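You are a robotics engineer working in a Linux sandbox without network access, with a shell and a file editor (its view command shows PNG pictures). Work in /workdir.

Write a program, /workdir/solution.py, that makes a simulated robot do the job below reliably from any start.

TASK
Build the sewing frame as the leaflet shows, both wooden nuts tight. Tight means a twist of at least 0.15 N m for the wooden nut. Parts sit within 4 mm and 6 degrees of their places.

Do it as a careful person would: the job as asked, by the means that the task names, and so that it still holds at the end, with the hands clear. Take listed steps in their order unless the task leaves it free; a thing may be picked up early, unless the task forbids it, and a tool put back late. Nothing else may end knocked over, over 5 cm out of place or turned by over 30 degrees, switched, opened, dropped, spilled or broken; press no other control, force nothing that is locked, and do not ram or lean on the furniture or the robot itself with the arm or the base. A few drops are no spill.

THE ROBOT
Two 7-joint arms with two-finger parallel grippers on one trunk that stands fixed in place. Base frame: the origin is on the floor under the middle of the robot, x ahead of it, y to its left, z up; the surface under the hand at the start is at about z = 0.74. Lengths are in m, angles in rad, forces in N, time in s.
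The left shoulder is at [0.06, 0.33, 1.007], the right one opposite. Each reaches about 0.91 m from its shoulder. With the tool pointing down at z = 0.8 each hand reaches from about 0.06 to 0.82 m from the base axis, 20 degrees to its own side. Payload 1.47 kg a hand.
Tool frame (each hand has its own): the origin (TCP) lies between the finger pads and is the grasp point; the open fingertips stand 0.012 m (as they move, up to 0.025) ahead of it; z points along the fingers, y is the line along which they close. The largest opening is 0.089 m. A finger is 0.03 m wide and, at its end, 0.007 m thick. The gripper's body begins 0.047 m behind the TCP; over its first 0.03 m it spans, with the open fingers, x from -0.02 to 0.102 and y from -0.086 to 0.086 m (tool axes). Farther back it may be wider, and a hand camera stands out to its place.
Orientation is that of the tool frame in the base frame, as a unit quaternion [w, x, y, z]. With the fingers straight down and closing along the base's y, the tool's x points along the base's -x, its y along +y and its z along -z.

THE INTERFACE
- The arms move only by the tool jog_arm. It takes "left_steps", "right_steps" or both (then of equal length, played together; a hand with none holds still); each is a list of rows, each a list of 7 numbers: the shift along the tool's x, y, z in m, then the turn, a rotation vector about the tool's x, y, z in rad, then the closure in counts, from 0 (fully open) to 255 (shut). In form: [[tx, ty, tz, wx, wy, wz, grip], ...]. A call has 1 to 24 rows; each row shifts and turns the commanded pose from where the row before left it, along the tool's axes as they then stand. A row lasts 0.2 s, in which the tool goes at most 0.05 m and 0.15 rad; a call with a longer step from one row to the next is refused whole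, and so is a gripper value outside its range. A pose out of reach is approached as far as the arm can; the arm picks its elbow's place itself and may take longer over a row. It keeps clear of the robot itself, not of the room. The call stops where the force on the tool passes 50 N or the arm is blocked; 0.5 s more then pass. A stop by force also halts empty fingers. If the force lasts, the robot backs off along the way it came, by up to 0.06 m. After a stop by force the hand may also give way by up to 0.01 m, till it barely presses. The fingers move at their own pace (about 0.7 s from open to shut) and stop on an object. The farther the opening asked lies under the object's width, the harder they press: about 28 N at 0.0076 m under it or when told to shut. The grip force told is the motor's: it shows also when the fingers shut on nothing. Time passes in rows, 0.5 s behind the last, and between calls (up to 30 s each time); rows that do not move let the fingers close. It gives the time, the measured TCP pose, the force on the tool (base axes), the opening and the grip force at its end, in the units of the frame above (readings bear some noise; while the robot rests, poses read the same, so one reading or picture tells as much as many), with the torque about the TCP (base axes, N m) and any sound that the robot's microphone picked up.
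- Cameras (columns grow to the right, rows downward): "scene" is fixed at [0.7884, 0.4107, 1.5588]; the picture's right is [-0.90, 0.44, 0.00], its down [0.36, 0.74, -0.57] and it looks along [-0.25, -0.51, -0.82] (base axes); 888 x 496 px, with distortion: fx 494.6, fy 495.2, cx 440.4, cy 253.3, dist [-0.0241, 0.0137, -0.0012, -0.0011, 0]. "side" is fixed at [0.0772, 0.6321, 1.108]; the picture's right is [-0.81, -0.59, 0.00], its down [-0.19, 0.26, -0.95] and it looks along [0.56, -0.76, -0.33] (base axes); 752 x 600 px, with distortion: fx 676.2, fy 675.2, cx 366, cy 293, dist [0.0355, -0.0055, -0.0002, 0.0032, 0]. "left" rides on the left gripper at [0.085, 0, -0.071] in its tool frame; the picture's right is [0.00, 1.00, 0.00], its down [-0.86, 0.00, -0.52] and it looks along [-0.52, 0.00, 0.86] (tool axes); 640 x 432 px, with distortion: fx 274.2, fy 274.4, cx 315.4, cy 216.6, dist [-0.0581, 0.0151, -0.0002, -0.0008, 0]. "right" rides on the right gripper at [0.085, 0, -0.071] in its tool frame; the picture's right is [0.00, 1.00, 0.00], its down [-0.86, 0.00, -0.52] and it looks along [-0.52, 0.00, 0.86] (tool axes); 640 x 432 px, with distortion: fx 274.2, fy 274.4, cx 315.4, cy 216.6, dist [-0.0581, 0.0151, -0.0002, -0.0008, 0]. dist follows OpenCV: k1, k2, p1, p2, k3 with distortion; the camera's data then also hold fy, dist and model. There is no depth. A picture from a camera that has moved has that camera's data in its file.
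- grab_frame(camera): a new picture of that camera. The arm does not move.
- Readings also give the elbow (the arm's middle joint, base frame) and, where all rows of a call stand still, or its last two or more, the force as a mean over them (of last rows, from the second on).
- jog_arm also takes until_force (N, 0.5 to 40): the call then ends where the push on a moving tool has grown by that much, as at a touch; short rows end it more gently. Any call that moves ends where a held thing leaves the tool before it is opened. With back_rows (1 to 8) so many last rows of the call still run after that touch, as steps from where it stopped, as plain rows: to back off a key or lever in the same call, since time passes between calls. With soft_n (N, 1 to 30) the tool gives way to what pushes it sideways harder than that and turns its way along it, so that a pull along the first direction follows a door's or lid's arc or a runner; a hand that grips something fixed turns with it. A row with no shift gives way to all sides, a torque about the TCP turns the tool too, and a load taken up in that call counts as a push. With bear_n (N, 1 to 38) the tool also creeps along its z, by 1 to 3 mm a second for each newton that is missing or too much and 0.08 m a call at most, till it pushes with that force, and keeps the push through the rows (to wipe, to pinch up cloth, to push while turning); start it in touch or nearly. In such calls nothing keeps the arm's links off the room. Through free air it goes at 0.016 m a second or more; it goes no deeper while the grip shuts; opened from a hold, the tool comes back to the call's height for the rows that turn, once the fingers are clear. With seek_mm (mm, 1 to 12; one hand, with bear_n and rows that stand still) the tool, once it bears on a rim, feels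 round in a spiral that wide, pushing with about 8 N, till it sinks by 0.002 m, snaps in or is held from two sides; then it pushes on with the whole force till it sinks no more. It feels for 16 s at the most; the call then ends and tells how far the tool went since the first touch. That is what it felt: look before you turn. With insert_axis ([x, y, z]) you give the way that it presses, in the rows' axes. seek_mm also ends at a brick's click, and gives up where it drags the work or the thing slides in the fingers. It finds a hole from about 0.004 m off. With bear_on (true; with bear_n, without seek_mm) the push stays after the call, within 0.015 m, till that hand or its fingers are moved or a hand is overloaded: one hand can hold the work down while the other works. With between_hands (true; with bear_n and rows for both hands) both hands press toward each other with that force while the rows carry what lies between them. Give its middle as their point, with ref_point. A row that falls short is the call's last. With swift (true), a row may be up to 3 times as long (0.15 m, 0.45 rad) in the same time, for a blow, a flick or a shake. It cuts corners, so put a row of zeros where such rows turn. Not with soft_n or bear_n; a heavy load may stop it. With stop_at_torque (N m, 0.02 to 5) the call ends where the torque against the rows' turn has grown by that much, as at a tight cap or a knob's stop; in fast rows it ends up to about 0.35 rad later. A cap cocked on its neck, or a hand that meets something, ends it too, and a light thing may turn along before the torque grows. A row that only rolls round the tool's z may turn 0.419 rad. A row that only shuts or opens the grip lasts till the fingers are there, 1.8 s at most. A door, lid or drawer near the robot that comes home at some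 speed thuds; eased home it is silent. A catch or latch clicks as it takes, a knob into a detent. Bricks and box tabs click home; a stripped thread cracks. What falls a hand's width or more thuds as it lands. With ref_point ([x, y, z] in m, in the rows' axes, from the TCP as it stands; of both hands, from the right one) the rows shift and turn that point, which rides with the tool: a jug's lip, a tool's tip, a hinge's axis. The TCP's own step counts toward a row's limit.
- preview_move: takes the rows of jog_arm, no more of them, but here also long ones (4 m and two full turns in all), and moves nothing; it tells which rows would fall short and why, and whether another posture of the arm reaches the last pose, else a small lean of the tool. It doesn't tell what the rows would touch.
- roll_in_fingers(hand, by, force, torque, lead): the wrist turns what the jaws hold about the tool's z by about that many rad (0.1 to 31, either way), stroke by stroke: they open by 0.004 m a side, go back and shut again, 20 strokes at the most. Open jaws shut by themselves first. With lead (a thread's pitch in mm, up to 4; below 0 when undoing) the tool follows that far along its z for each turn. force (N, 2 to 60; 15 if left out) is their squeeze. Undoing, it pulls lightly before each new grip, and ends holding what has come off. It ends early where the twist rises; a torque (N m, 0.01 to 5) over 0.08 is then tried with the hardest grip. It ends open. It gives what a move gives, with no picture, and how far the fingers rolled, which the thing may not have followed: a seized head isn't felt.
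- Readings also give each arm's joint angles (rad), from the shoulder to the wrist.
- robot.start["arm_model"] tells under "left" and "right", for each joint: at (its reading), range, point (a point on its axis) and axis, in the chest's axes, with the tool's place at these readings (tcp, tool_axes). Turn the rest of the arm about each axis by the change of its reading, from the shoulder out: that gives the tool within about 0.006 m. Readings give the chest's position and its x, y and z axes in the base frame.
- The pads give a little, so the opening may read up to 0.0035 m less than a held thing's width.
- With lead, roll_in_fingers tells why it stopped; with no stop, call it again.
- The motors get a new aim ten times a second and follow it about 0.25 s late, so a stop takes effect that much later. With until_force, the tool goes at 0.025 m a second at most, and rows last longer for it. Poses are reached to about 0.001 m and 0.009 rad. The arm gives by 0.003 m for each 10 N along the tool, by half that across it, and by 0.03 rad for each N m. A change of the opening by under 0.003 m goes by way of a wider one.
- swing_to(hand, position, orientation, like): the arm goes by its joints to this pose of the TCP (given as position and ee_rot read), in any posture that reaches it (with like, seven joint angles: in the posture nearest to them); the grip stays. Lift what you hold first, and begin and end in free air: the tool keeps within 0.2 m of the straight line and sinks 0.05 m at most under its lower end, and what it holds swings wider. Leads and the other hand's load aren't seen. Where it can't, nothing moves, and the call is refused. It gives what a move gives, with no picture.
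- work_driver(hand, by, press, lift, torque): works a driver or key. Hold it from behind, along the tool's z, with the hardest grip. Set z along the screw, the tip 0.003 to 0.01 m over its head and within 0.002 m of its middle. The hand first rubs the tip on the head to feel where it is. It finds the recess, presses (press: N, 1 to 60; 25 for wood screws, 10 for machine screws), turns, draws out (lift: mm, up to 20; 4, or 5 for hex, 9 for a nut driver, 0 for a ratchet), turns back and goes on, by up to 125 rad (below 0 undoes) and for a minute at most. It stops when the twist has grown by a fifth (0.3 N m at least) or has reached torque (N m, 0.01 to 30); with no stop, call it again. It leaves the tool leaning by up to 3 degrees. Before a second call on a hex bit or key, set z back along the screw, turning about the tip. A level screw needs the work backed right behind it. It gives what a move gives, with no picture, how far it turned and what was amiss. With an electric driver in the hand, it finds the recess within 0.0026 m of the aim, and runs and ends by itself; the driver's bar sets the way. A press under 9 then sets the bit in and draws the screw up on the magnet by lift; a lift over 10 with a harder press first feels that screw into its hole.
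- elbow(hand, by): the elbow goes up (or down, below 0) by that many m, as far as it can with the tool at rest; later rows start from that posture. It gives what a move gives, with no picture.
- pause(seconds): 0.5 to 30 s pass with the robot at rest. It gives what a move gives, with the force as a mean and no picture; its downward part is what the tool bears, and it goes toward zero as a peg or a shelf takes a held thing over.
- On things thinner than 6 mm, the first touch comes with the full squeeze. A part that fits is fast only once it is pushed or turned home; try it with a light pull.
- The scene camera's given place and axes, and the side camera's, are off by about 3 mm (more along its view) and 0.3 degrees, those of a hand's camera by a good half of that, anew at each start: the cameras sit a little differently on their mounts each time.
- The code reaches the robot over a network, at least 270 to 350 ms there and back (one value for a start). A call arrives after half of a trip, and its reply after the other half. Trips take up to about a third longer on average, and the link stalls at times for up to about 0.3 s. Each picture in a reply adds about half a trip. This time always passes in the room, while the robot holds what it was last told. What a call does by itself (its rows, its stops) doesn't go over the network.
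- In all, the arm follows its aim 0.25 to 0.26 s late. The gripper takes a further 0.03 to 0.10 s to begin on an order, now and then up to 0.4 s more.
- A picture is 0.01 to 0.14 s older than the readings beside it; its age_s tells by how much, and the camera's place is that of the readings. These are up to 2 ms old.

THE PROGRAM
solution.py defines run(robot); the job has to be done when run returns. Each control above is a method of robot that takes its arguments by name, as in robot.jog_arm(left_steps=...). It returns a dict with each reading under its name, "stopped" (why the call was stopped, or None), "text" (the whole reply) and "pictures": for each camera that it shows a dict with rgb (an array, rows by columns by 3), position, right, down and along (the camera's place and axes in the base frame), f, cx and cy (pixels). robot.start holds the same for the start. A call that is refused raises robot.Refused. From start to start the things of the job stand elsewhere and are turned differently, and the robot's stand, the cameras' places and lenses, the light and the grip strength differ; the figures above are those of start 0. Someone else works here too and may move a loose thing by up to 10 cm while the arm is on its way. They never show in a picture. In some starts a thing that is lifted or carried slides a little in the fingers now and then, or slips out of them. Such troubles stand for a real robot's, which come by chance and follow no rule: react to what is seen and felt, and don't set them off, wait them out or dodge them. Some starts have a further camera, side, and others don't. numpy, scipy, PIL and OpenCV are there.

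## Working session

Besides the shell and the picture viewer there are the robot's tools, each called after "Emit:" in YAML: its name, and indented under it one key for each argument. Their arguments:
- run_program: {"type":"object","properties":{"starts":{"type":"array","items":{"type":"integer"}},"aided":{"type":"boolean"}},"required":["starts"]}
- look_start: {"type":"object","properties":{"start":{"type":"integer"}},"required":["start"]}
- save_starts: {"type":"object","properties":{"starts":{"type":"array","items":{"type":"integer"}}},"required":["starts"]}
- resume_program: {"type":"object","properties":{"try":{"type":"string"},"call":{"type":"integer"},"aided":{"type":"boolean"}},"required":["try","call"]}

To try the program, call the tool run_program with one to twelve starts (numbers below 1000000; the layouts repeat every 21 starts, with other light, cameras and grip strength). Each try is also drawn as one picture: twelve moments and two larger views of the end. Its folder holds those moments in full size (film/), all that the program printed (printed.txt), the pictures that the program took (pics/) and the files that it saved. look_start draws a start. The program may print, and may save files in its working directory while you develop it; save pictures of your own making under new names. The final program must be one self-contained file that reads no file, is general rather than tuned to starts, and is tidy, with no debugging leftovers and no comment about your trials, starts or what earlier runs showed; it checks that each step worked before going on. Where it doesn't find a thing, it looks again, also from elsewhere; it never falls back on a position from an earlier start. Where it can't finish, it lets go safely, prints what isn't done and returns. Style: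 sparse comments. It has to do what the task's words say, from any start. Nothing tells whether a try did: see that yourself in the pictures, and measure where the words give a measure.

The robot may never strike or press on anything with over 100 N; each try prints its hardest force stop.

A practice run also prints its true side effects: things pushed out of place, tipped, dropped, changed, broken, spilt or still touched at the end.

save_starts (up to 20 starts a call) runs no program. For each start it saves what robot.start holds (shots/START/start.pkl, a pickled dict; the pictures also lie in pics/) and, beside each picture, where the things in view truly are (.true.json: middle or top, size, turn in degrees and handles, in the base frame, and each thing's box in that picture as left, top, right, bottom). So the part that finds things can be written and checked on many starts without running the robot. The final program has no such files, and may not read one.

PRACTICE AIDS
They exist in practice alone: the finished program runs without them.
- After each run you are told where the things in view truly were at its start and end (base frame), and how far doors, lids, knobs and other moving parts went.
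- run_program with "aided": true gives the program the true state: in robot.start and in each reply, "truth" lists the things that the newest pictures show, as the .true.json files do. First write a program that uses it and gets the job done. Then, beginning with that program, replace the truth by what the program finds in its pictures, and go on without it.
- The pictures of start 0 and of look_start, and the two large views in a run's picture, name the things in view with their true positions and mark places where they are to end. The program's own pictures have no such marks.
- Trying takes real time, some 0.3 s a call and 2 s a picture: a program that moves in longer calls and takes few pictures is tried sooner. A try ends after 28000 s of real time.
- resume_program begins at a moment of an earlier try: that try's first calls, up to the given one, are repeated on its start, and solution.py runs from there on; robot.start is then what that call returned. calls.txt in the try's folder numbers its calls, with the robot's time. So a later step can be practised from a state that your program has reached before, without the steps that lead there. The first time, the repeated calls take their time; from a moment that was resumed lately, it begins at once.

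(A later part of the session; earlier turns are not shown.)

```bash
cd /workdir; cat src/e_grip.py src/f_hand.py
```

```text
# ---------------------------------------------------------------- choosing grips

RISE = 0.05
SLIDE = 0.012
LEANS = np.radians([0, 10, -10, 20, -20, 30, -30, 40, -40])
PAD_SPOTS = sorted(itertools.product(range(-10, 11, 2), range(2, 20)), key=lambda s: 0.5 * abs(s[0]) - s[1])
AROUND = np.arange(24) * np.pi / 12
SPARE = 0.014
NUT_WIDTH, PITCH = 0.039, 0.00175
OPENINGS = (SPARE, 0), (0.008, 1.5), (0.005, 4)

# base, seats: what it goes on and where (mm); depth: how far it goes in; turns: its like turns;
# pinch, floor: height of the grip and the fingertips' lowest; sides: (camera's yaw, width, cost); lean: the most.
Recipe = namedtuple("Recipe", "base seats depth turns pinch floor sides lean")
RECIPES = {
    "strip": Recipe("bed", [(*GATE_SLOT, 18)], 12, AROUND[::12], 18, 13.5, [(a, 14, 0) for a in AROUND[::12]], 0.6),
    "key": Recipe("bed", [(*p, 14) for p in KEY_SLOTS], 16, AROUND[::12], 30, 20,
                  [(a, 5, 0) for a in AROUND[::12]] + [(a, 26, 0.5) for a in AROUND[6::12]], 0.8),
    "upright": Recipe("bed", [(*p, 8) for p in SOCKETS], 22, AROUND[::6], 160, 144, [(a, 11, 0) for a in AROUND], 0.6),
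    "crossbar": Recipe("bed", [(0, -22, 150)], 36, AROUND[::12], 9, 2, [(a, 30, 0) for a in AROUND[::12]], 0.6),
    "nut": Recipe("crossbar", [(*p, 16) for p in STUD_HOLES], 18, AROUND, 8, 2.5,
                  [(a + np.pi / 8, 39, 0) for a in AROUND[::3]], 0.4),
    "peg": Recipe("crossbar", [(*p, -10) for p in PEG_HOLES], 26, AROUND, 35, 28.5, [(a, 16, 0) for a in AROUND], 0.8),
}
Grip = namedtuple("Grip", "T width spare cost")
Plan = namedtuple("Plan", "cost hand part grip seat")


def fitting_grips(part, most):
    """Tool poses, in the part's frame, that pinch it with the fingertips clear of what it goes into."""
    recipe, up = RECIPES[part.kind], part.T[2, :3]
    ground = (part.shape.corners @ up).min() + 1.5 * MM
    spots = np.array([(x, 0, z) for x, z in PAD_SPOTS]) * MM
    for (yaw, width, cost), lean in itertools.product(recipe.sides, LEANS):
        R = tool_axes(yaw, lean)
        if part.lying or abs(lean) > most or abs(R[:, 1] @ up) > 0.45 or R[:, 2] @ up > -0.5:
            continue
        tips = Z * recipe.pinch * MM + spots @ R.T
        corners = tips + np.array([-15 * MM, 15 * MM])[:, None, None] * R[:, 0]
        clear = (corners[..., 2].min(0) >= recipe.floor * MM) & ((corners @ up).min(0) >= ground)
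        if clear.any():
            T = pose(tips[clear.argmax()] - fingertip(width * MM) * R[:, 2], R)
            yield Grip(T, width * MM, SPARE, cost + (lean / 0.5) ** 2 + 8 * (part.kind == "nut" and lean != 0))


def level_frame(part, up):
    """Axes in the part's frame: x along it as it lies, z as nearly up as its faces allow."""
    if part.kind in ("peg", "upright") and up[2] < STANDING:
        x, z = Z, unit(up * [1, 1, 0])
    else:
        k = np.abs(up).argmax()
        z = np.eye(3)[k] * np.sign(up[k])
        x = np.eye(3)[(part.shape.size * (z == 0)).argmax()]
    return pose(part.shape.middle, np.c_[x, np.cross(z, x), z])


def lifting_grips(part):
    """Grips from above that lift a part as it lies, whether or not it could be fitted that way."""
    frame = level_frame(part, part.T[2, :3])
    points, up = carry(inverse(frame), part.shape.edges[:, :3]), (part.T @ frame)[2, :3]
    span = min(np.ptp(points[:, 0]), 0.14)
    places = [(0, x * span) for x in (0, -0.15, 0.15, -0.3, 0.3, -0.38, 0.38, -0.47, 0.47)] + [(np.pi / 2, 0)]
    for (yaw, along), back, lean in itertools.product(places, (0, np.pi), LEANS[:7]):
        R = tool_axes(yaw + back, lean)
        between = points[np.abs((points - X * along) @ tool_axes(yaw)[:, 0]) < 0.014]
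        width, top, bottom = round(np.ptp(between @ R[:, 1]), 3), between[:, 2].max(), between[:, 2].min()
        ground = (points @ up).min() + 1.5 * MM + 0.015 * abs(R[:, 0] @ up) + (width / 2 + 0.012) * abs(R[:, 1] @ up)
        lowest = max(bottom, top - 0.024, (ground - along * up[0]) / up[2])
        round_body = part.kind in ("peg", "upright") and part.lying
        for height in np.arange(lowest, top - (0.6 * width if round_body else 2.5 * MM), 0.006)[:3 * int(width < 0.05)]:
            T = frame @ pose(np.array([along, 0, height]) - fingertip(width) * R[:, 2], R)
            yield Grip(T, width, SPARE, 12 * (1 + R[:, 2] @ up) + (along / 0.05) ** 2 + 2 * yaw + 300 * (height - lowest))


def first_grips(part):
    return lifting_grips(part) if part.lying else fitting_grips(part, 1)


def partners(first, grips):
    """The grips with which a second hand can take a part over. Crosswise pads set it straight both ways."""
    found, a = [], hand_balls(first.width + SPARE)
    for grip in grips:
        b = hand_balls(grip.width + SPARE)
        distances = np.linalg.norm(carry(first.T, a[:, :3])[:, None] - carry(grip.T, b[:, :3]), axis=-1)
        if (distances - a[:, 3:] - b[:, 3]).min() > 4 * MM and abs(first.T[:3, 2] @ grip.T[:3, 2]) < 0.55:
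            found.append(grip._replace(cost=grip.cost + first.cost + 3 * abs(first.T[:3, 1] @ grip.T[:3, 1])))
    return sorted(found, key=lambda grip: grip.cost)


def stance_cost(arm, poses, gap, blocks):
    """Cost of going straight down to each pose from above; 100 or more where that can't be done."""
    stack = np.array([poses] * 3)
    stack[:, :, 2, 3] += np.array([0, RISE / 2, RISE])[:, None]
    strain, room = arm.judge(stack.reshape(-1, 4, 4), hand_balls(gap), blocks)
    strain, room = strain.reshape(3, -1).max(0), room.reshape(3, len(poses), -1).min(0)
    tops = np.array([T[2, 3] + np.abs(T[2, :3]) @ half for T, half in blocks])
    beside = tops > (poses[:, 2, 3] + fingertip(gap) * poses[:, 2, 2] - 0.015 * np.abs(poses[:, 2, 0]))[:, None]
    crowding = (4 * np.exp(-np.maximum(room, 0) / 0.009) * beside).sum(1)
    return strain + crowding + 100 * (room < np.where(beside, 2 * MM, 0.5 * MM)).any(1)


def usable(hand, part, grips, blocks, whim):
    """The grips that the hand can reach, the cheapest first. whim adds chance, so that a retry differs."""
    rated = []
    for width, (spare, extra) in itertools.product({g.width for g in grips}, OPENINGS):
        alike = [g for g in grips if g.width == width]
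        costs = stance_cost(hand.arm, np.array([part.T @ g.T for g in alike]), width + spare, blocks)
        costs += extra + whim * (CHANCE.random(len(alike)) + CHANCE.random())
        rated += [g._replace(spare=spare, cost=g.cost + cost) for g, cost in zip(alike, costs) if cost < 50]
    return sorted(rated, key=lambda grip: grip.cost)


def plan_move(hand, part, grips, goals, blocks):
    """The best way for one hand to take a part to any of the goals, with one of the usable grips."""
    best, tried = None, set()
    for grip in grips:
        if best and grip.cost >= best.cost:
            break
        poses = goals @ grip.T
        sort = grip.width, min(map(tuple, poses.reshape(-1, 16).round(2)))
        if sort not in tried:
            tried.add(sort)
            swing = np.abs(hand.arm.ways(poses)[:, 5] - hand.arm.ways((part.T @ grip.T)[None])[0, 5])
            total = grip.cost + stance_cost(hand.arm, poses, grip.width + SPARE, blocks) + 0.1 * swing
            total += np.linalg.norm(goals[:, :3, 3] - part.T[:3, 3], axis=1)
            if total.min() < (best.cost if best else 50):
                best = Plan(total.min(), hand, part, grip, goals[total.argmin()])
    return best


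def likes(kind, seat):
    """The poses in which a part sits equally well."""
    return np.array([seat @ level(0, 0, 0, turn) for turn in RECIPES[kind].turns])


def cheapest(plans):
    return min(filter(None, plans), key=lambda plan: plan.cost, default=None)


# ---------------------------------------------------------------- driving a hand

class Trouble(Exception):
    """A step went wrong; the job looks again and retries."""


MISHAPS = Trouble, ArithmeticError, LookupError, ValueError


class Hand:
    FULL_GAP = 0.089
    PADS = Z * 0.016

    def __init__(self, robot, name):
        self.robot, self.name = robot, name
        self.side = 1 if name == "left" else -1
        self.arm = Arm(name, robot.start)
        self.home = pose((0.33, self.side * 0.32, 1.11), tool_axes(0))
        self.mount = np.eye(4)
        self.closure, self.load, self.held, self.width = 0, None, None, 0
        self.read(robot.start)
        self.aim = self.T
        self.first_view = self.view(robot.start)
        self.camera = inverse(self.T) @ self.first_view.given
        self.blocks_at_home = self.arm.blocks(self.arm.joints(self.home[None])[0][0], self.home, self.FULL_GAP)

    def read(self, reply):
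        w, x, y, z = reply[f"{self.name}_ee_rot"]
        self.T = pose(reply[f"{self.name}_position"], Rotation.from_quat([x, y, z, w]).as_matrix())
        self.gap = reply[f"{self.name}_gripper_width"]
        self.force = np.array(reply[f"{self.name}_force"])
        self.joints = np.array(reply[f"{self.name}_joint angles"])
        self.stopped, self.text = reply.get("stopped"), reply.get("text", "")
        if self.load:
            self.load.T = self.T @ self.held

    def send(self, control, **arguments):
        try:
            self.read(getattr(self.robot, control)(**arguments))
        except self.robot.Refused as refusal:
            raise Trouble(f"{control} was refused ({refusal})") from None

    def view(self, reply):
        return View(reply["pictures"][self.name], self.mount, self.fingers())

    def picture(self):
        view = self.view(self.robot.grab_frame(camera=self.name))
        self.T = view.given @ inverse(self.camera)
        if self.load:
            self.load.T = self.T @ self.held
        return view

    def follow(self, poses, **options):
        """Plays one row for each pose. False if the hand was stopped on the way or fell short."""
        for first in range(0, len(poses), 24):
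            rows, start = [], self.aim
            for T in poses[first:first + 24]:
                step, self.aim = inverse(self.aim) @ T, T
                rows.append([*step[:3, 3].tolist(), *rotvec(step[:3, :3]).tolist(), self.closure])
            self.send("jog_arm", **{f"{self.name}_steps": rows}, **options)
            short = np.linalg.norm(self.T[:3, 3] - self.aim[:3, 3]) > 0.015
            self.reckon(unit(self.aim[:3, 3] - start[:3, 3]) * ("until_force" in options))
            if self.load and self.gap < self.width - 3 * MM:
                raise Trouble(f"the {self.load.kind} slipped out")
            if self.stopped or short:
                return False
        return True

    def reckon(self, line):
        """Rows add to the commanded pose, which a stop leaves somewhere on the line of the rows."""
        if self.stopped:
            self.aim = shifted(self.aim, line * (line @ (self.T[:3, 3] - self.aim[:3, 3])))
        error = np.r_[self.T[:3, 3] - self.aim[:3, 3], 0.15 * rotvec(self.T[:3, :3] @ self.aim[:3, :3].T)]
        if np.linalg.norm(error) > 5 * MM + 0.3 * MM * np.linalg.norm(self.force):
            self.aim = self.T

    def glide(self, *goals, pace=0.02, **options):
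        poses = [self.aim]
        for goal in goals:
            a = poses[-1]
            twist = np.r_[goal[:3, 3] - a[:3, 3], rotvec(goal[:3, :3] @ a[:3, :3].T)]
            n = 1 + int(max(np.linalg.norm(twist[:3]) / pace, np.linalg.norm(twist[3:]) / 0.12))
            poses += [twisted(a, twist * (k + 1) / n, a[:3, 3]) for k in range(n)]
        return self.follow(poses[1:], **options)

    def want_gap(self, gap):
        self.closure = int(round(255 * np.clip(1 - gap / self.FULL_GAP, 0, 1)))

    def set_gap(self, gap):
        self.want_gap(gap)
        self.follow([self.aim])

    def swing(self, T):
        """Goes by the joints, into the posture that the paths are planned for."""
        x, y, z, w = Rotation.from_matrix(T[:3, :3]).as_quat().tolist()
        like = self.arm.joints(T[None])[0][0].tolist()
        self.send("swing_to", hand=self.name, position=T[:3, 3].tolist(), orientation=[w, x, y, z], like=like)
        self.aim = T
        self.reckon(np.zeros(3))

    def roll(self, by, torque):
        """Turns a nut along its thread. True once the twist has reached that torque."""
        self.send("roll_in_fingers", hand=self.name, by=by, torque=torque, lead=np.copysign(2.0, by).item())
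        self.aim = self.T
        self.want_gap(self.gap)
        if self.gap < 0.03:
            raise Trouble("the fingers lost the nut")
        return "rose to the torque" in self.text

    def crank(self, foot, height, by, torque):
        """Like roll, for a hand that has to lean: strokes about the axis of a nut at some height over its foot."""
        stance, stroke = shifted(self.aim, -Z * height), np.copysign(np.pi / 4, by)

        def turned():
            return wrap(yaw_of(self.T) - yaw_of(stance))

        def arc(end, pace, **options):
            angles = np.linspace(turned(), end, 2 + int(abs(end - turned()) / pace))[1:]
            return self.follow([twisted(stance, np.r_[Z * height, Z * a], foot) for a in angles], **options)

        start, end, stops = 0.0, -stroke / 2, 0
        for _ in range(round(by / stroke) + 1):
            self.set_gap(NUT_WIDTH + SPARE)
            self.aim = self.T
            arc(start, 0.13)
            self.set_gap(0)
            if self.gap < 0.03:
                raise Trouble("the fingers lost the nut")
            arc(end, 0.066 if height > 0.004 else 0.033, stop_at_torque=0.85 * torque)
            stops = (stops + 1) * ("torque grew" in self.text)
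            if stops == 2:
                break
            start, end = (turned(), turned() - stroke / 3) if stops else (stroke / 2, -stroke / 2)
            height = max(height - PITCH * stroke / (2 * np.pi), 0.5 * MM)
        self.release()
        self.aim = self.T
        arc(0.0, 0.13)
        return stops == 2

    def lower(self, depth, force, pace=0.0015):
        """Straight down until the push has grown by that force. True at a touch."""
        return not self.glide(shifted(self.aim, -Z * depth), pace=pace, until_force=force)

    def press(self):
        """Bears down gently and gives way to the sides, so that a chamfer can guide the load."""
        self.follow([self.aim] * 8, bear_n=8, soft_n=1, insert_axis=(-self.aim[2, :3]).tolist())
        self.aim = self.T
        if self.force[2] > 2:
            self.lower(0.005, 1)  # the stop sets the commanded pose back to the measured one

    def slide(self, depth, shift):
        """Comes down on a thing, draws it along by friction and lifts off."""
        if self.lower(depth, 3, 0.003):
            self.glide(shifted(self.aim, shift), pace=0.007, bear_n=4, insert_axis=(-self.aim[2, :3]).tolist())
            self.aim = self.T
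        self.rise(RISE)

    def rise(self, height):
        self.glide(shifted(self.aim, Z * height), pace=0.012)

    def grasp(self, part, grip):
        """Shuts the fingers, which draw the part into their middle and in line with their pads."""
        self.set_gap(0)
        if abs(self.gap - grip.width) > 3 * MM:
            raise Trouble(f"the fingers missed the {part.kind}")
        held = inverse(self.T) @ part.T
        centre = carry(held @ grip.T, self.PADS)
        self.held = twisted(held, np.r_[-centre[1] * Y, np.cross(held[:3, :3] @ grip.T[:3, 1], Y)], centre)
        self.load, self.width, part.T = part, self.gap, self.T @ self.held

    def release(self):
        self.load = None
        self.set_gap(self.gap + SPARE)

    def fingers(self):
        return Part("fingers", self.T, finger_shape(self.gap))

    def balls(self):
        if not self.load:
            return hand_balls(max(self.gap, self.FULL_GAP * (1 - self.closure / 255)))
        slid = shifted(self.held, -SLIDE * self.T[2, :3])
        return np.vstack([hand_balls(self.gap), part_balls(self.load, self.held), part_balls(self.load, slid)])

    def blocks(self):
        """The room that the arm takes, and with a load also the room that it needs to lower it."""
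        blocks = self.arm.blocks(self.joints, self.T, self.gap)
        return blocks + [(shifted(T, -Z * 0.06), half) for T, half in blocks[-3:] if self.load]

    @property
    def parked(self):
        return np.linalg.norm(self.T[:3, 3] - self.home[:3, 3]) < 0.02
```

```bash
cd /workdir; cat src/g_job.py
```

```text
# ---------------------------------------------------------------- the bench: moving about and looking

INVENTORY = {"peg block": 1, "upright block": 1, "crossbar": 1, "upright": 2, "strip": 1, "book": 1, "nut": 2,
             "key": 3, "peg": 3}
CONFIRMED = 0.4
TALLEST = 0.93


class Bench:
    """Both hands and what is known about the things on the table."""

    def __init__(self, robot):
        self.hands = [Hand(robot, name) for name in HANDS]
        self.parts, self.ghosts = [], []
        self.setbacks = 0
        self.surveyed, self.clearings = False, 7
        self.keep_above = 0.995
        self.side_wall = -0.475
        self.ground = None

    def all(self, kind):
        return [part for part in self.parts if part.kind == kind]

    def one(self, kind):
        return self.all(kind)[0]

    def loose(self, kind):
        return [part for part in self.all(kind) if not part.seat]

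    def missing(self, kind):
        return INVENTORY[kind] - len(self.all(kind)) + len(self.loose(kind))

    def next_kind(self):
        return next((kind for kind in RECIPES if self.missing(kind)), None)

    def seats(self, kind):
        """The empty seats for a kind of part, by number; on a crossbar that isn't fitted yet, where they will be."""
        recipe, taken = RECIPES[kind], [part.seat for part in self.all(kind)]
        fitted = [base.T for base in self.all(recipe.base) if base.seat or base.kind == "bed"]
        base = fitted[0] if fitted else self.seats(recipe.base)[1]
        return {k: base @ pose(np.array(at) * MM) for k, at in enumerate(recipe.seats, 1) if k not in taken}

    def other(self, hand):
        return self.hands[1 - self.hands.index(hand)]

    def covers(self):
        return self.parts + [hand.fingers() for hand in self.hands if hand.load]

    def blocks(self, hand, skip=None, alone=False):
        room = [block_between((0.2, -1, 0.5), (1.5, 1, self.keep_above)),
                block_between((-0.5, -1, 0), (1.5, self.side_wall, 1.06)),
                block_between(hand.arm.shoulder - [0.065, 0.065, 0.5], hand.arm.shoulder + [0.065, 0.065, -0.11])]
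        other = self.other(hand)
        room += other.blocks() if other.load and not alone else other.blocks_at_home
        return room + [block_of(p) for p in self.parts if p is not skip]

    def travel(self, hand, goal):
        other = self.other(hand)
        if goal is not hand.home and not other.load:
            self.park(other)
        blocks = self.blocks(hand, hand.load) + (other.blocks() if goal is hand.home else [])
        path = hand.arm.path(hand.aim, goal, hand.balls(), blocks)
        if path is None:
            raise Trouble("no free path")
        self.straighten(hand)
        wander = np.cumsum(np.abs(np.diff(hand.arm.joints(path)[0][:, [0, 6]], axis=0)) @ [1, 0.45])
        for piece in np.split(path, 1 + np.flatnonzero(np.diff(wander // 0.5))):
            if not hand.follow(piece):
                raise Trouble("a move was cut short")
            self.straighten(hand)

    @staticmethod
    def straighten(hand, drift=0.2):
        """The elbow wanders as the tool moves; a swing on the spot brings it back."""
        try:
            if hand.load and abs(hand.joints[2]) > 0.45:
                hand.send("elbow", hand=hand.name, by=0.2)
            elif not hand.load and abs(hand.joints[2]) > drift:
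                hand.swing(hand.aim)
        except Trouble:
            pass

    def park(self, hand):
        """Sends a hand home, after the other one if that is in its way."""
        if hand.parked:
            return
        try:
            self.travel(hand, hand.home)
        except Trouble:
            other = self.other(hand)
            if other.parked:
                raise
            self.travel(other, other.home)
            self.travel(hand, hand.home)

    def look(self, hands, point, distance, slope, unlike=(), skip=None):
        """A picture of a point from about that distance and slope, from another side than the given views."""
        choices = []
        for hand in hands:
            poses = []
            for turn, lean, far in itertools.product(np.arange(-2, 2.1, 0.4), np.arange(-0.6, 1.1, 0.15), (1, 1.3)):
                T = pose(axes=tool_axes(hand.arm.bearing(point) + turn, lean))
                camera = T @ hand.camera
                poses.append(shifted(T, point - carry(camera, unit(np.array([0, -0.2, 1])) * distance * far)))
            poses = np.array(poses)
            strain, room = hand.arm.judge(poses, hand.balls(), self.blocks(hand, hand.load))
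            eyes = (poses @ hand.camera)[:, :3, 3]
            sight = unit(eyes - point)
            cost = strain + 100 * (room.min(1) < 0.015) + 3 * np.exp(-np.maximum(room.min(1), 0) / 0.02)
            cost += ((np.arcsin(sight[:, 2]) - slope) / 0.25) ** 2 + 3 * np.linalg.norm(eyes - point, axis=1) / distance
            cost += np.linalg.norm(poses[:, :3, 3] - hand.T[:3, 3], axis=1) + 0.5 * self.setbacks * CHANCE.random(len(cost))
            for view in unlike:
                cost += 4 * np.exp(-((sight - unit(view.eye - point)) ** 2).sum(1) / 0.4)
                cost += 1.0 * np.exp(-((poses[:, :3, 1] - view.T[:3, 0]) ** 2).sum(1) / 0.5)
            for cover in self.covers():
                if cover is not skip:
                    cost += 6 * cover.hides(point, eyes, 0.008) * (cover.distance(point) > 0.008)
            choices += [(c, hand, T) for c, T in zip(cost, poses) if c < 100]
        for _, hand, T in sorted(choices, key=lambda choice: choice[0])[:3]:
            try:
                self.travel(hand, T)
            except Trouble:
                continue
            return hand.picture()
        return None

    def sweep(self, spots, distance, slope):
        """Pictures of spots around the bed, each by the hand on its side."""
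        views, middle = [], self.one("bed").middle
        for hand in self.hands:
            for dx, dy in spots:
                point = np.r_[middle[:2] + [dx, hand.side * dy], TABLE]
                views += filter(None, [self.look([hand], point, distance, slope, views[-1:])])
        return views

    def overview(self):
        return self.sweep(((-0.13, 0.15), (0.0, 0.03), (0.14, 0.16)), 0.39, 1.35)

    def find_bed(self, views):
        everywhere = np.array([[0.2, -0.35], [0.95, 0.3]])
        enough = CONFIRMED if any(part.seat for part in self.parts) else SURE
        for spot in ((0.55, 0.05), (0.4, -0.1), (0.7, -0.1), None):
            for hand in self.hands:
                found = find("bed", 1, [v for v in views if v.mount is hand.mount], [], everywhere, [(False, TABLE)])
                if found and found[0].merit > enough:
                    return found[0]
            if spot:
                views += filter(None, [self.look([hand], np.r_[spot, TABLE], 0.42, 1.3) for hand in self.hands])
        raise Trouble("the bed wasn't found")

    def survey(self):
        views = [hand.first_view for hand in self.hands]
        for hand in self.hands:
            hand.swing(shifted(hand.home, Z * 0.015))
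        self.parts = [self.find_bed(views)]
        bed = self.one("bed")
        views += self.overview()
        calibrate([bed], views, self.parts)
        self.parts.append(find_leaflet(views, self.parts, bed))
        for kind in INVENTORY:
            self.gather(kind, views)
            if kind == "crossbar":
                calibrate([p for p in self.parts if p.kind != "leaflet" and lean_of(p.T) < 0.1], views, self.parts)
        self.ground = np.array([p.middle[:2] for p in self.parts if p.kind != "leaflet"])
        self.side_wall = min(self.side_wall, self.ground[:, 1].min() - 0.125)
        self.surveyed, self.keep_above = True, TABLE

    def inland(self, point):
        """How far a point lies inside the outline of the places where things stood, which is surely table."""
        return cv2.pointPolygonTest(cv2.convexHull(np.float32(self.ground / MM)), (point[:2] / MM).tolist(), True) * MM

    def area(self):
        return self.one("bed").middle[:2] + np.array([[-0.28, -0.39], [0.28, 0.42]])

    def gather(self, kind, views):
        rests = [(False, TABLE + 0.018)] * (kind == "key") + [(False, TABLE)]
        rests += [(True, TABLE + h) for h in (0.003, 0.03, 0.016)] * (kind in LYING)
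        rests += [(False, TABLE + 0.03)] * (kind in RECIPES)
        if self.surveyed and kind == self.next_kind():
            self.gather_in_seats(kind, views)
        missing = INVENTORY[kind] - len(self.all(kind))
        if missing > 0:
            ghosts = [ghost for ghost in self.ghosts if ghost.kind == kind]
            self.parts += [part for part in find(kind, missing, views, self.parts, self.area(), rests)
                           if part.merit > SURE or not overlaps(part, ghosts)]

    def gather_in_seats(self, kind, views):
        """Finds parts that are in an empty seat, or part of the way in."""
        half = RECIPES[kind].depth / 2 * MM
        for seat in self.seats(kind).values():
            part = Part(kind, shifted(seat, Z * half))
            if len(self.all(kind)) < INVENTORY[kind]:
                fit(part, views, self.parts, askew(part, half + 2 * MM))
                part.merit, shown = likeness(part, views, self.parts)
                afresh = shown > 0.7 and not overlaps(part, self.all(kind))
                if afresh and part.merit > SURE and part.T[2, 3] > seat[2, 3] - 2.5 * MM:
                    self.parts.append(part)

    def lose(self, part):
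        """Forgets a part that a close look didn't find."""
        self.parts.remove(part)
        self.ghosts.append(part)
        raise Trouble(f"the {part.kind} isn't where it was")

    def resurvey(self, kinds):
        """Checks the loose things, and the seated parts of these kinds, and looks for what is gone."""
        self.keep_above = TALLEST
        views = self.overview()
        bed = self.one("bed")
        if not self.track(bed, views, on_table(0.004, 0.02)):
            self.move(bed, self.find_bed(views).T)
        for part in [p for p in self.parts if p.kind in INVENTORY]:
            merit, shown = likeness(part, views, self.parts)
            if part.seat:
                odd = part.kind in kinds and shown > 1 and merit < (0.2 if part.studied else LIKELY)
                if odd and not self.inspect(part, views):
                    part.seat = None
            elif shown > 0.7:
                if part.merit < SURE or not self.track(part, views, on_table(0.003, 0.02), widen=(1,)):
                    self.parts.remove(part)
        for kind in INVENTORY:
            self.gather(kind, views)
        self.keep_above = TABLE

    def search(self, kind):
        """Looks closer and from other sides for the missing parts of a kind."""
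        views, self.ghosts = [], [ghost for ghost in self.ghosts if CHANCE.random() < 0.7]
        for spots, distance, slope in ((((-0.1, 0.06), (-0.1, 0.24), (0.1, 0.24), (0.12, 0.04)), 0.31, 1.3),
                                       (((0.0, 0.0), (0.0, 0.15), (-0.18, 0.12), (0.18, 0.14)), 0.38, 0.9)):
            self.keep_above = TALLEST
            views += self.sweep(spots, distance, slope)
            self.gather(kind, views)
            self.keep_above = TABLE + 0.05
            spots = [colour_spots(kind, resting(kind, kind in LYING, TABLE + h), views, self.area(), 12) for h in (0, 0.03)]
            perches = [shifted(seat, Z * RECIPES[kind].depth * MM) for seat in self.seats(kind).values()]
            suspects = (Part(kind, T) for T in itertools.chain(perches, *zip(*spots)))
            for suspect in itertools.islice((s for s in suspects if self.unexplained(s, views)), 3):
                if len(self.all(kind)) < INVENTORY[kind]:
                    (self.parts if self.study(suspect) > SURE else self.ghosts).append(suspect)
            self.keep_above = TABLE
            if len(self.all(kind)) == INVENTORY[kind]:
                return

    def unexplained(self, suspect, views):
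        """Whether several views show the part's colour there, and no known thing behind it accounts for that."""
        points, colour = core_points(suspect), COLOURS[suspect.kind]
        alike = [part for part in self.parts if COLOURS.get(part.kind, colour) is colour]
        votes = [view.match(suspect.kind, points) * view.sees(points, self.parts)
                 * view.sees(points + 0.2 * unit(points - view.eye), alike) for view in views]
        return np.mean(votes, axis=1).sum() > 0.7 and not overlaps(suspect, self.all(suspect.kind) + self.ghosts)

    def move(self, part, T):
        """Sets a part's pose; what is built on the bed goes along with it."""
        for rider in self.parts:
            if part.kind == "bed" and rider.seat:
                rider.T = T @ inverse(part.T) @ rider.T
        part.T = T

    def track(self, part, views, freedom, pivot=None, widen=(1, 3, 6)):
        """Refits a part, ever more widely, till the pictures confirm it. False, and no change, if they don't."""
        for scale in widen:
            trial, covers = Part(part.kind, part.T), [c for c in self.covers() if c is not part]
            support = fit(trial, views, covers, freedom * scale, pivot)
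            if support > 0.17 + 0.09 * scale and likeness(trial, views, covers)[0] > LIKELY:
                self.move(part, trial.T)
                return True
        return False

    def judged(self, part, views, freedom, pivot=None, shift=0):
        """A refitted copy of a part; its merit is low if the edges disagree in any direction."""
        trial, covers = Part(part.kind, shifted(part.T, shift)), [c for c in self.covers() if c is not part]
        support = fit(trial, views, covers, freedom, pivot)
        trial.merit = likeness(trial, views, covers)[0] * min(1, support / (0.3 if part.kind == "upright" else 0.55))
        return trial

    def refit(self, part, views, freedoms, pivot=None):
        """Fits a part with each of the freedoms, then any way up; a later fit has to be clearly better."""
        best = Part(part.kind, part.T)
        best.merit = 0.15
        for freedom in freedoms:
            trial = self.judged(part, views, freedom, pivot)
            best = trial if trial.merit > best.merit + 0.06 else best
        if best.merit < SURE and len(views) > 1:
            start, part.T = part.T, tumble(part, views, [c for c in self.covers() if c is not part], pivot)
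            trial, part.T = self.judged(part, views, on_table(MM)), start
            best = trial if trial.merit > max(best.merit + 0.12, 0.45) else best
        part.T = best.T
        return best.merit

    def comb(self, part, views):
        """A long part also fits its edges when shifted along itself. True if it was put right by such a shift."""
        here = self.judged(part, views, on_table(2 * MM, 0.01))
        along, across = part.T[:3, 0], unit(np.cross(part.T[:3, 0], Z))
        freedom = moves([(along, 0.009), (across, 2 * MM)], [(Z, 0.015)])
        trials = [self.judged(part, views, freedom, None, along * shift) for shift in np.arange(-0.12, 0.121, 0.015)]
        best = max(trials, key=lambda trial: trial.merit)
        better = best.merit > max(1.25 * here.merit, 0.4) and np.linalg.norm(best.middle - part.middle) > 5 * MM
        if better:
            part.T = best.T
        return better

    def inspect(self, part, views):
        """Whether a part sits at its believed pose, at the right height."""
        sideways = on_table(2.5 * MM) if len(views) > 2 else moves([(views[0].T[:3, 0], 2 * MM)])
        seated, raised = (self.judged(part, views, np.vstack([moves([(Z, 1.5 * MM + lift / 4)]), sideways]), None, Z * lift)
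                          for lift in (0, 0.006))
        if raised.merit > seated.merit + 0.08:
            return raised.merit > 0.45 and abs(raised.T[2, 3] - part.T[2, 3]) < 2.5 * MM
        return seated.merit > 0.45

    def turn_tenon(self, upright, views):
        """Finds how an upright is turned about its own axis."""
        covers, trials = [c for c in self.covers() if c is not upright], []
        for turn in AROUND[:6]:
            trial = Part("tenon", upright.T @ level(0, 0, 0, turn))
            x, y, z = trial.T[:3, :3].T
            fit(trial, views, covers, moves([(x, 2 * MM), (y, 2 * MM)], [(z, 0.14)]))
            tally = np.array([0.0, 10.0])
            for view in views:
                edges = Edges(view, trial, covers, 3)
                offset, worth = edges.nearest(1.5)
                weight = edges.weight * ((edges.points - trial.T[:3, 3]) @ z < 21.5 * MM)
                tally += weight @ (worth * np.exp(-(offset / 0.8) ** 2)), weight.sum()
            trials.append((tally[0] / tally[1], yaw_of(inverse(upright.T) @ trial.T)))
        merit, turn = max(trials)
        if merit > 0.3:
            upright.T = upright.T @ level(0, 0, 0, wrap(turn, np.pi / 2))

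    def study(self, part):
        """Close looks from three sides at a part whose pose is in doubt. Returns how well they bear it out."""
        views = []
        for slope in (1.2, 0.7, 0.7):
            views += filter(None, [self.look(self.hands, part.middle, 0.17 + part.shape.size.max() / 4, slope, views, part)])
        if not views:
            return 0.0
        settle(part, views, self.parts, 0.008)
        part.merit = self.refit(part, views, [on_table(MM, 0.01), askew(part, 0.006)])
        if part.kind in LONG and part.merit < 0.75 and self.comb(part, views):
            part.merit = self.refit(part, views, [on_table(MM, 0.01), askew(part, 0.006)])
        part.studied = True
        return part.merit

    def check_tenon(self, upright):
        """An upright's turn only shows from the side."""
        view = self.look(self.hands, carry(upright.T, Z * 0.01), 0.2, 0.7, (), upright)
        if view:
            if not self.track(upright, [view], on_table(0.008), widen=(1,)):
                self.lose(upright)
            self.turn_tenon(upright, [view])
```

```bash
cd /workdir; cat src/h_build.py
```

```text
# ---------------------------------------------------------------- the job

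class Job(Bench):
    PATIENCE = 8
    TORQUE = 0.28
    THREAD, SPIN = 0.010, 4 * np.pi

    def options(self, part, grips, skip=None, later=()):
        """Each hand with its usable grips and its obstacles, among them parts that will stand there later."""
        grips, extra = list(grips), [block_of(p) for p in later]
        rooms = [(hand, self.blocks(hand, skip or part, True) + extra) for hand in self.hands]
        return [(hand, usable(hand, part, grips, blocks, self.setbacks), blocks) for hand, blocks in rooms]

    def plans(self, part, seats, skip=None, later=()):
        options = self.options(part, fitting_grips(part, RECIPES[part.kind].lean), skip, later)
        return [cheapest(plan_move(hand, part, grips, likes(part.kind, seat), blocks) for hand, grips, blocks in options)
                for seat in seats]

    def choose(self, kind):
        """The next part and seat: the easiest, but of the uprights the harder one, while there is room."""
        loose, seats = self.loose(kind), self.seats(kind)
        for part, number in itertools.product(loose, seats):
            if self.started(part, seats[number]):
                return part, number
        costs = np.array([[plan.cost if plan else 15 for plan in self.plans(part, seats.values())] for part in loose])
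        rows, columns = optimize.linear_sum_assignment(costs)
        k = np.argsort(costs[rows, columns])[-1 if kind == "upright" else 0]
        return loose[rows[k]], list(seats)[columns[k]]

    def free_spots(self, part, up):
        """Poses on the bare table, amid the places where things stood, the roomiest first."""
        low, high = self.ground.min(0), self.ground.max(0)
        points = [p for p in np.mgrid[low[0]:high[0]:0.02, low[1]:high[1]:0.02].reshape(2, -1).T if self.inland(p) > 0.01]
        rest = inverse(level_frame(part, up))
        rest[2, 3] -= carry(rest, part.shape.corners)[:, 2].min()
        yaws = [0] if lean_of(rest) < 0.1 and part.kind in ROUND else AROUND[::3]
        spots = [level(*p, TABLE, yaw_of(self.one("bed").T) + yaw) @ rest for p in points for yaw in yaws]
        balls = np.array([part_balls(part, T) for T in spots])
        room = clearance(balls[..., :3], balls[0, :, 3], [block_of(p) for p in self.parts if p is not part]).min(1)
        chosen = []
        for k in np.argsort(-room)[:(room > 0.008).sum()]:
            if len(chosen) < 10 + 2 * len(yaws) and all(np.linalg.norm(spots[k] - T) > 0.06 for T in chosen):
                chosen.append(spots[k])
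        return chosen

    def relay(self, part, seat=None, later=(), patient=True):
        """Sets a part down where it can be taken with a better grip; if it is hemmed in, a neighbour first."""
        if seat is None:
            seat = min(self.seats(part.kind).values(), key=lambda T: np.linalg.norm(T[:3, 3] - part.middle))
        standing = not part.lying
        options, routes = self.options(part, first_grips(part)), []
        for spot in self.free_spots(part, part.T[2, :3]):
            goals = likes(part.kind, spot) if standing else spot[None]
            first = cheapest(plan_move(hand, part, grips, goals, blocks) for hand, grips, blocks in options)
            there = Part(part.kind, spot)
            if first and np.linalg.norm(there.middle - part.middle) > 0.06:
                second = self.plans(there, [seat], part, later)[0] or self.plan_hand_over(there, seat, part)[1]
                routes += [(first.cost + second.cost, first)] if second else []
        if routes:
            plan = min(routes, key=lambda route: route[0])[1]
            self.take(plan)
            return self.set_down(plan.hand, plan.seat)
        if self.drag(part):
            return
        near = [p for kind in RECIPES for p in self.loose(kind) if p is not part and p.distance(part.middle) < 0.1]
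        if not (patient and near):
            raise Trouble(f"no hand can take the {part.kind}")
        near.sort(key=lambda p: p.distance(part.middle))
        self.relay(near[self.setbacks % len(near)], None, later, False)

    def ways_out(self, part):
        """For each direction, the room that a part can slide to without leaving what it lies on, and that shift."""
        shape, others = part.shape, [p for p in self.parts if p is not part]
        inner = shape.size / 2 - 2 * MM
        points = carry(part.T, np.clip(shape.edges[:, :3], shape.middle - inner, shape.middle + inner))
        foot = np.r_[part.middle[:2], points[:, 2].min() - 0.01]
        under = next((p for p in others if p.distance(foot) < 0), None)
        depth = (lambda point: -under.distance(point)) if under else self.inland
        for yaw in yaw_of(self.one("bed").T) + AROUND:
            shifts = np.arange(0.005, 0.16, 0.005)[:, None] * rotation(Z * yaw)[:, 0]
            room = clearance(points + shifts[:, None], 0, [block_of(p) for p in others if p is not under]).min(1)
            borne = np.array([depth(foot + shift) for shift in shifts]) > min(depth(foot), 0.008) - MM
            free = np.logical_and.accumulate((room > 0) & borne)
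            if free[3]:
                k = (np.minimum(room, 0.06) - 0.1 * np.linalg.norm(shifts, axis=1))[3:free.sum()].argmax() + 3
                yield room[k], shifts[k]

    def plan_drag(self, part):
        """The hand, its pose on the part's top and the shift after which the part can best be gripped."""
        corners, best = carry(part.T, part.shape.corners), (50, None, None, None)
        top = corners[corners[:, 2] > corners[:, 2].max() - 3 * MM - 0.02 * part.shape.size.max()].mean(0)
        tips, stances = oblong(30, 14, fingertip(0) / MM), []
        for hand in self.hands:
            poses, blocks = [], self.blocks(hand, part, True)
            for turn, lean, roll in itertools.product(np.arange(-2, 2.1, 0.4), *[np.arange(-0.7, 0.8, 0.35)] * 2):
                R = tool_axes(hand.arm.bearing(top) + turn, lean, roll)
                ends = tips @ R.T
                poses.append(pose(top - ends[ends[:, 2] < ends[:, 2].min() + MM].mean(0), R))
            poses = np.array(poses)
            costs = stance_cost(hand.arm, poses, 0, blocks) + 12 * (1 + poses[:, 2, 2])
            easiest = np.argsort(costs)[:40]
            stances.append((hand, poses[easiest], costs[easiest], blocks))
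        for room, shift in sorted(self.ways_out(part), key=lambda way: -way[0])[:10]:
            there = Part(part.kind, shifted(part.T, shift))
            after = min(grips[0].cost if grips else 50 for _, grips, _ in self.options(there, first_grips(there), part))
            for hand, poses, costs, blocks in stances if after < best[0] else ():
                along = np.max([stance_cost(hand.arm, pose(shift * t) @ poses, 0, blocks) for t in (0.3, 0.65, 1)], 0)
                total = after + (costs + along) / 2 + 4 * np.exp(-room / 0.02) + self.setbacks * CHANCE.random()
                if total.min() < best[0]:
                    best = total.min(), hand, poses[total.argmin()], shift
        return best[1:]

    def drag(self, part):
        """Slides a hemmed-in part clear, with the shut fingertips pressed on it. False if there is no way to."""
        tall = not part.lying and part.kind in ("key", "upright", "peg")
        hand, T, shift = (None,) * 3 if tall else self.plan_drag(part)
        if hand:
            hand.want_gap(0)
            self.travel(hand, shifted(T, Z * 0.035))
            hand.slide(0.045, shift)
            part.T, self.setbacks = shifted(part.T, shift), self.setbacks + 1
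            if self.study(part) < LIKELY:
                self.lose(part)
        return bool(hand)

    def clear_ahead(self):
        """Fetches the small parts that would be out of reach behind the standing frame."""
        frame = [Part(kind, seat) for kind in ("upright", "crossbar") for seat in self.seats(kind).values()]
        for part in self.loose("nut") + self.loose("peg"):
            options = self.options(part, first_grips(part), None, frame)
            if self.clearings > 0 and not any(grips and grips[0].cost < 16 for _, grips, _ in options):
                self.clearings -= 1
                return self.relay(part, None, frame)
        self.clearings = 0

    def plan_hand_over(self, part, seat, skip=None):
        """For a part on its side: plans for the hand that lifts it and for the hand that fits it."""
        best = None, None
        if part.lying:
            seated = Part(part.kind, seat)
            finals = list(fitting_grips(seated, RECIPES[part.kind].lean))
            options = self.options(part, lifting_grips(part), skip)
            for (giver, grips, _), (taker, _, blocks) in zip(options, options[::-1]):
                pairs = ((grip, partners(grip, finals)) for grip in grips)
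                for grip, second in itertools.islice((pair for pair in pairs if pair[1]), 4):
                    plan = plan_move(taker, seated, second, likes(part.kind, seat), blocks)
                    if plan and plan is cheapest([best[1], plan]):
                        best = Plan(grip.cost, giver, part, grip, None), plan._replace(part=part)
        return best

    def meeting(self, giver, grip):
        """A pose of the giver's load, low over the table, at which the other hand can come in with that grip."""
        part, taker, tool = giver.load, self.other(giver), inverse(giver.held)
        up, across = -unit(tool[:3, 2] + grip.T[:3, 2]), unit(grip.T[:3, 2] - tool[:3, 2])
        middle = inverse(pose(grip.T[:3, 3], np.c_[np.cross(across, up), across, up]))
        centre = self.one("bed").middle
        places = itertools.product(centre[0] + np.array([-0.14, -0.07, 0]), centre[1] + np.array([-0.05, 0.05, 0.15]),
                                   (0.87, 0.94, 1.01), np.arange(-1.2, 1.3, 0.4) + np.pi * (giver.side < 0), (-0.3, 0, 0.3))
        poses = np.array([level(*place) @ pose(axes=rotation(X * roll)) @ middle for *place, roll in places])
        costs, balls = 12 * poses[:, 2, 3] + CHANCE.random(len(poses)) * self.setbacks, hand_balls(grip.width + SPARE)
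        for hand, T, body in ((giver, tool, giver.balls()), (taker, grip.T, balls), (taker, backed(grip.T), balls)):
            strain, room = hand.arm.judge(poses @ T, body, self.blocks(hand, part, True))
            costs += strain + 100 * (room.min(1) < 0.015) + 4 * np.exp(-np.maximum(room.min(1), 0) / 0.02)
        for k in np.argsort(costs)[:(costs < 100).sum()]:
            links = giver.arm.blocks(giver.arm.joints((poses[k] @ tool)[None])[0][0], poses[k] @ tool, giver.gap)[:-2]
            if taker.arm.judge(np.array([poses[k] @ grip.T, poses[k] @ backed(grip.T)]), balls, links)[1].min() > 0.03:
                return poses[k]
        raise Trouble("the hands can't meet")

    def hand_over(self, giver, plan):
        taker, part, grip = plan.hand, plan.part, plan.grip
        self.travel(giver, self.meeting(giver, grip) @ inverse(giver.held))
        taker.want_gap(grip.width + SPARE)
        self.travel(taker, backed(part.T @ grip.T))
        x, y, z = giver.T[:3, :3].T
        slides = [moves([(z, slide), (x, slide)], [(y, turn)]) for slide, turn in ((0.004, 0.06), (SLIDE, 0.3))]
        views = [giver.picture(), taker.picture()]
        self.refit(part, views, [np.vstack([slide, moves([(y, 1.5 * MM)])]) for slide in slides], carry(giver.T, giver.PADS))
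        giver.held = inverse(giver.T) @ part.T
        taker.glide(backed(part.T @ grip.T, 0.035))
        try:
            if not taker.glide(part.T @ grip.T, pace=0.003, until_force=4):
                raise Trouble("the hands didn't meet well")
            taker.grasp(part, grip)
        finally:
            empty = giver if taker.load else taker
            empty.release()
            empty.glide(backed(empty.aim))

    def reach(self, plan):
        """Puts the open fingers around a part."""
        hand, part, grip = plan.hand, plan.part, plan.grip
        hand.want_gap(grip.width + grip.spare)
        self.travel(hand, shifted(part.T @ grip.T, Z * RISE))
        self.straighten(hand, 0.03)
        spins = part.kind in ("peg", "upright") and not part.lying
        if not self.track(part, [hand.picture()], on_table(0.006, 0 if spins else 0.08), widen=(1, 2)):
            self.lose(part)
        hand.glide(shifted(part.T @ grip.T, Z * 0.035))
        if hand.lower(0.035 + MM * part.lying, 5, 0.003):
            if hand.T[2, 3] > (part.T @ grip.T)[2, 3] + 2.5 * MM:
                raise Trouble(f"something is in the way of the {part.kind}")
            hand.rise(MM)

    def take(self, plan):
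        hand, part = plan.hand, plan.part
        self.reach(plan)
        hand.grasp(part, plan.grip)
        if part.kind in LONG and self.setbacks < 3 and self.comb(part, [hand.picture()]):
            hand.release()
            raise Trouble(f"the {part.kind} was moved")
        hand.rise(RISE)

    def side_view(self, hand, base, own):
        """The other hand's picture of a load, shifted to agree with what is known of the base."""
        other, part = self.other(hand), hand.load
        view = self.look([other], carry(part.T, Z * 0.005), 0.22, 0.5, [own], part) if other.parked else other.picture()
        if view and base:
            twin, covers = Part(base.kind, base.T), [c for c in self.covers() if c is not base]
            if fit(twin, [view], covers, moves([(axis, 2.5 * MM) for axis in view.T[:3, :2].T])) > CONFIRMED:
                view.given = base.T @ inverse(twin.T) @ view.given
        return view

    def sight(self, hand, base, helped):
        """Measures the base, and how the load sits in the fingers. One camera alone can't tell a slide."""
        part, views = hand.load, [hand.picture()]
        if base and not self.track(base, views, on_table(0.004, 0.02), widen=(1, 3)):
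            raise Trouble(f"the {base.kind} isn't where it was")
        if helped:
            views += filter(None, [self.side_view(hand, base, views[0])])
        y = hand.T[:3, 1]
        x = unit(np.cross(y, Z))
        freedoms = [moves([(y, 2 * MM)])]
        if len(views) > 1:
            rest = moves([(y, 1.5 * MM)], [(x, 0.015)])
            freedoms = [np.vstack([moves([(Z, down), (x, along)], [(y, turn)]), rest])
                        for down, along, turn in ((0.003, 0.002, 0.03), (SLIDE, 0.007, 0.06), (0.02, 0.012, 0.2))]
        self.refit(part, views, freedoms, carry(hand.T, hand.PADS))
        if base and part.kind == "upright" and len(views) > 1:
            self.turn_tenon(part, views[1:])
        before, hand.held = hand.held, inverse(hand.T) @ part.T
        if np.linalg.norm(hand.held[:3, 2] - before[:3, 2]) > 0.3:
            raise Trouble(f"the {part.kind} sits askew in the fingers")
        return views

    def set_down(self, hand, spot):
        part = hand.load
        self.travel(hand, shifted(spot @ inverse(hand.held), Z * 0.034))
        self.sight(hand, None, True)
        hand.glide(shifted(spot @ inverse(hand.held), Z * 0.02))
        hand.lower(0.04, 3)
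        hand.release()
        part.T = pose(np.r_[part.T[:2, 3], spot[2, 3]], spot[:3, :3])
        hand.rise(RISE)

    def put(self, plan):
        """Carries the load into its seat and returns that seat as last measured."""
        hand, part, recipe = plan.hand, plan.part, RECIPES[plan.part.kind]
        base, depth = self.one(recipe.base), recipe.depth * MM
        place = inverse(base.T) @ plan.seat
        self.travel(hand, shifted(plan.seat @ inverse(hand.held), Z * (depth + 0.034)))
        for attempt in range(5):
            views = self.sight(hand, base, part.kind == "upright" or attempt > 0)
            seat = min((base.T @ place @ level(0, 0, 0, a) for a in recipe.turns),
                       key=lambda T: abs(yaw_of(inverse(T) @ part.T)))
            if part.kind == "nut":
                stud = Part("stud", seat)
                fit(stud, views, [part, base], moves([(view.T[:3, 0], MM) for view in views]))
                seat = stud.T
            if self.insert(hand, seat, 0.6 * MM * attempt):
                return seat
            self.sight(hand, None, True)
            if carry(part.T, part.shape.solids[-1 if part.kind == "key" else 0][0])[:, 2].max() < seat[2, 3] + depth - 4 * MM:
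                return seat
            hand.rise(seat[2, 3] + depth + 0.034 - part.T[2, 3])
        raise Trouble(f"the {part.kind} won't go in")

    def insert(self, hand, seat, spread):
        """Lowers the load, in a few tries around the seat. True if it went all the way down."""
        part = hand.load
        rim = seat[2, 3] + RECIPES[part.kind].depth * MM
        floor = seat[2, 3] + self.THREAD * (part.kind == "nut")
        hand.glide(shifted(seat @ inverse(hand.held), Z * (rim - seat[2, 3] + 0.022)))
        if hand.lower(0.019, 5, 0.003):
            hand.rise(0.003)
        for k in range(3):
            miss = seat[:3, 3] + k * (spread + 0.3 * MM) * rotation(Z * CHANCE.uniform(0, 7))[:, 0] - part.T[:3, 3]
            if np.linalg.norm(miss[:2]) > 0.8 * MM:
                hand.glide(shifted(hand.aim, 0.8 * miss * [1, 1, 0]))
            touched = hand.lower(part.T[2, 3] - floor + 0.008, 5)
            if part.T[2, 3] > floor + 3 * MM:
                hand.press()
                if floor + 3 * MM < part.T[2, 3] < rim - 2 * MM:
                    touched = hand.lower(part.T[2, 3] - floor + 0.008, 5)
            if part.T[2, 3] < floor + 3 * MM:
                return touched
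            if part.T[2, 3] < rim - 4 * MM:
                break
            hand.rise(0.003)
        return False

    def screw(self, plan, number):
        """Runs a nut down its stud, from between the fingers, and tightens it."""
        hand, nut = plan.hand, plan.part
        stance = level(0, 0, 0, -yaw_of(plan.grip.T)) @ plan.grip.T
        stance[2, 3], hand.load = hand.T[2, 3] - nut.T[2, 3], None
        seat = self.seats("nut")[number][:3, 3]
        foot = seat + (nut.T[:3, 3] - seat) * [0.5, 0.5, 0]
        for _ in range(7):
            height = max(nut.T[2, 3] - foot[2], MM)
            hand.glide(level(*foot + Z * height, yaw_of(hand.aim)) @ stance)
            turn = hand.roll if stance[2, 2] < -0.995 else functools.partial(hand.crank, foot, height)
            if not turn(self.SPIN, self.TORQUE):
                nut.T = pose(foot + Z * (height - self.SPIN / (2 * np.pi) * PITCH))
            elif self.nut_height(nut, number, hand.picture()) < 2.5 * MM:
                return
            else:
                turn(-4, self.TORQUE)
        raise Trouble("a nut won't tighten")

    def nut_height(self, nut, number, view):
        """How far a nut on its stud stands above the crossbar."""
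        self.track(self.one("crossbar"), [view], on_table(0.004, 0.02), widen=(1,))
        seat, covers, trials = self.seats("nut")[number], [c for c in self.parts if c is not nut], []
        across = view.T[:3, 0]
        freedom = np.vstack([moves([(Z, 0.007), (across, 0.003)], [(Z, 0.14)]), moves([(np.cross(across, Z), MM)])])
        for turn in AROUND[:3]:
            trials.append(Part("nut", seat @ level(0, 0, 0.004, turn)))
            fit(trials[-1], [view], covers, freedom)
            trials[-1].merit = likeness(trials[-1], [view], covers)[0]
        best = max(trials, key=lambda trial: trial.merit)
        if best.merit < LIKELY:
            self.lose(nut)
        nut.T = best.T
        return nut.T[2, 3] - seat[2, 3]

    def fit_next(self, kind):
        if len(self.all(kind)) < INVENTORY[kind]:
            self.search(kind)
        if not self.loose(kind):
            raise Trouble(f"no loose {kind} was found")
        if kind == "upright" and self.clearings:
            return self.clear_ahead()
        part, number = self.choose(kind)
        seat = self.seats(kind)[number]
        doubtful = self.setbacks or part.merit < SURE or lean_of(part.T) > 0.03 or self.started(part, seat)
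        if doubtful and self.study(part) < LIKELY:
            self.lose(part)
        if kind != "nut" and self.home(part, seat):
            part.seat, self.setbacks = number, 0
            return
        if kind == "upright" and not part.lying:
            self.check_tenon(part)
        lift, plan = self.plan_hand_over(part, seat)
        plan = plan or self.plans(part, [seat])[0]
        if plan is None:
            return self.relay(part, seat)
        if kind == "nut" and self.started(part, seat) and part.T[2, 3] < seat[2, 3] + self.THREAD + 3 * MM:
            self.reach(plan)
        else:
            self.take(lift or plan)
            if lift:
                self.hand_over(lift.hand, plan)
            seat = self.put(plan)
        if kind == "nut":
            self.screw(plan, number)
        else:
            plan.hand.release()
            part.T = seat
        plan.hand.rise(RISE)
        if not self.inspect(part, [hand.picture() for hand in self.hands if not hand.parked]):
            raise Trouble(f"the {kind} doesn't look seated")
        part.seat, self.setbacks = number, 0

    @staticmethod
    def home(part, seat):
        away = part.middle - carry(seat, part.shape.middle)
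        return np.linalg.norm(away[:2]) < 3.5 * MM and abs(away[2]) < 2.5 * MM and lean_of(part.T) < 0.09

    @staticmethod
    def started(part, seat):
        """Whether a part is in this seat, or part of the way in."""
        away = part.T[:3, 3] - seat[:3, 3]
        return np.linalg.norm(away[:2]) < 0.006 and abs(away[2]) < RECIPES[part.kind].depth * MM + 0.005

    def drop_spots(self, hand):
        """Free spots for the load as it is held, the easiest first."""
        part = hand.load
        spots = self.free_spots(part, -hand.held[2, :3])
        spots = np.reshape([likes(part.kind, T) if lean_of(T) < 0.1 else [T] for T in spots], (-1, 4, 4))
        if not len(spots):
            return spots
        costs = stance_cost(hand.arm, spots @ inverse(hand.held), hand.gap + SPARE, self.blocks(hand, part))
        return spots[np.argsort(costs)[:(costs < 100).sum()]]

    def let_go(self, hand):
        """Frees a hand after trouble and lifts it clear."""
        part = hand.load
        if part and hand.gap > hand.width - 3 * MM:
            hand.rise(0.04)
            for spot in self.drop_spots(hand)[:4]:
                try:
                    return self.set_down(hand, spot)
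                except Trouble:
                    if hand.gap < hand.width - 3 * MM:
                        break
            else:
                hand.lower(0.25, 4, 0.005)
        if part:
            self.parts.remove(part)
        if hand.closure == 255:
            hand.release()
        if hand.T[2, 3] < 0.98:
            hand.rise(RISE)

    def recover(self):
        for hand in sorted(self.hands, key=lambda hand: hand.load is not None):
            try:
                self.let_go(hand)
                self.park(hand)
            except MISHAPS:
                hand.load = None

    def build(self):
        stale = False
        for _ in range(70):
            try:
                if not self.surveyed:
                    self.survey()
                elif not self.next_kind():
                    self.resurvey(("strip", "key", "nut", "peg"))
                elif stale:
                    self.resurvey([self.next_kind()])
                stale = False
                if not self.next_kind():
                    return
                self.fit_next(self.next_kind())
            except MISHAPS as trouble:
                print(f"Trouble: {trouble}.")
                self.setbacks, stale = self.setbacks + 1, True
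                self.recover()
                if self.setbacks > self.PATIENCE:
                    return

    def finish(self):
        for hand in self.hands:
            try:
                self.park(hand)
            except Trouble:
                print(f"The {hand.name} hand stays where it is.")
        left = [f"{self.missing(kind)} x {kind}" for kind in RECIPES if self.missing(kind)]
        print("Not fitted: " + ", ".join(left) if left else "The sewing frame is built.")


def run(robot):
    job = Job(robot)
    job.build()
    job.finish()
```

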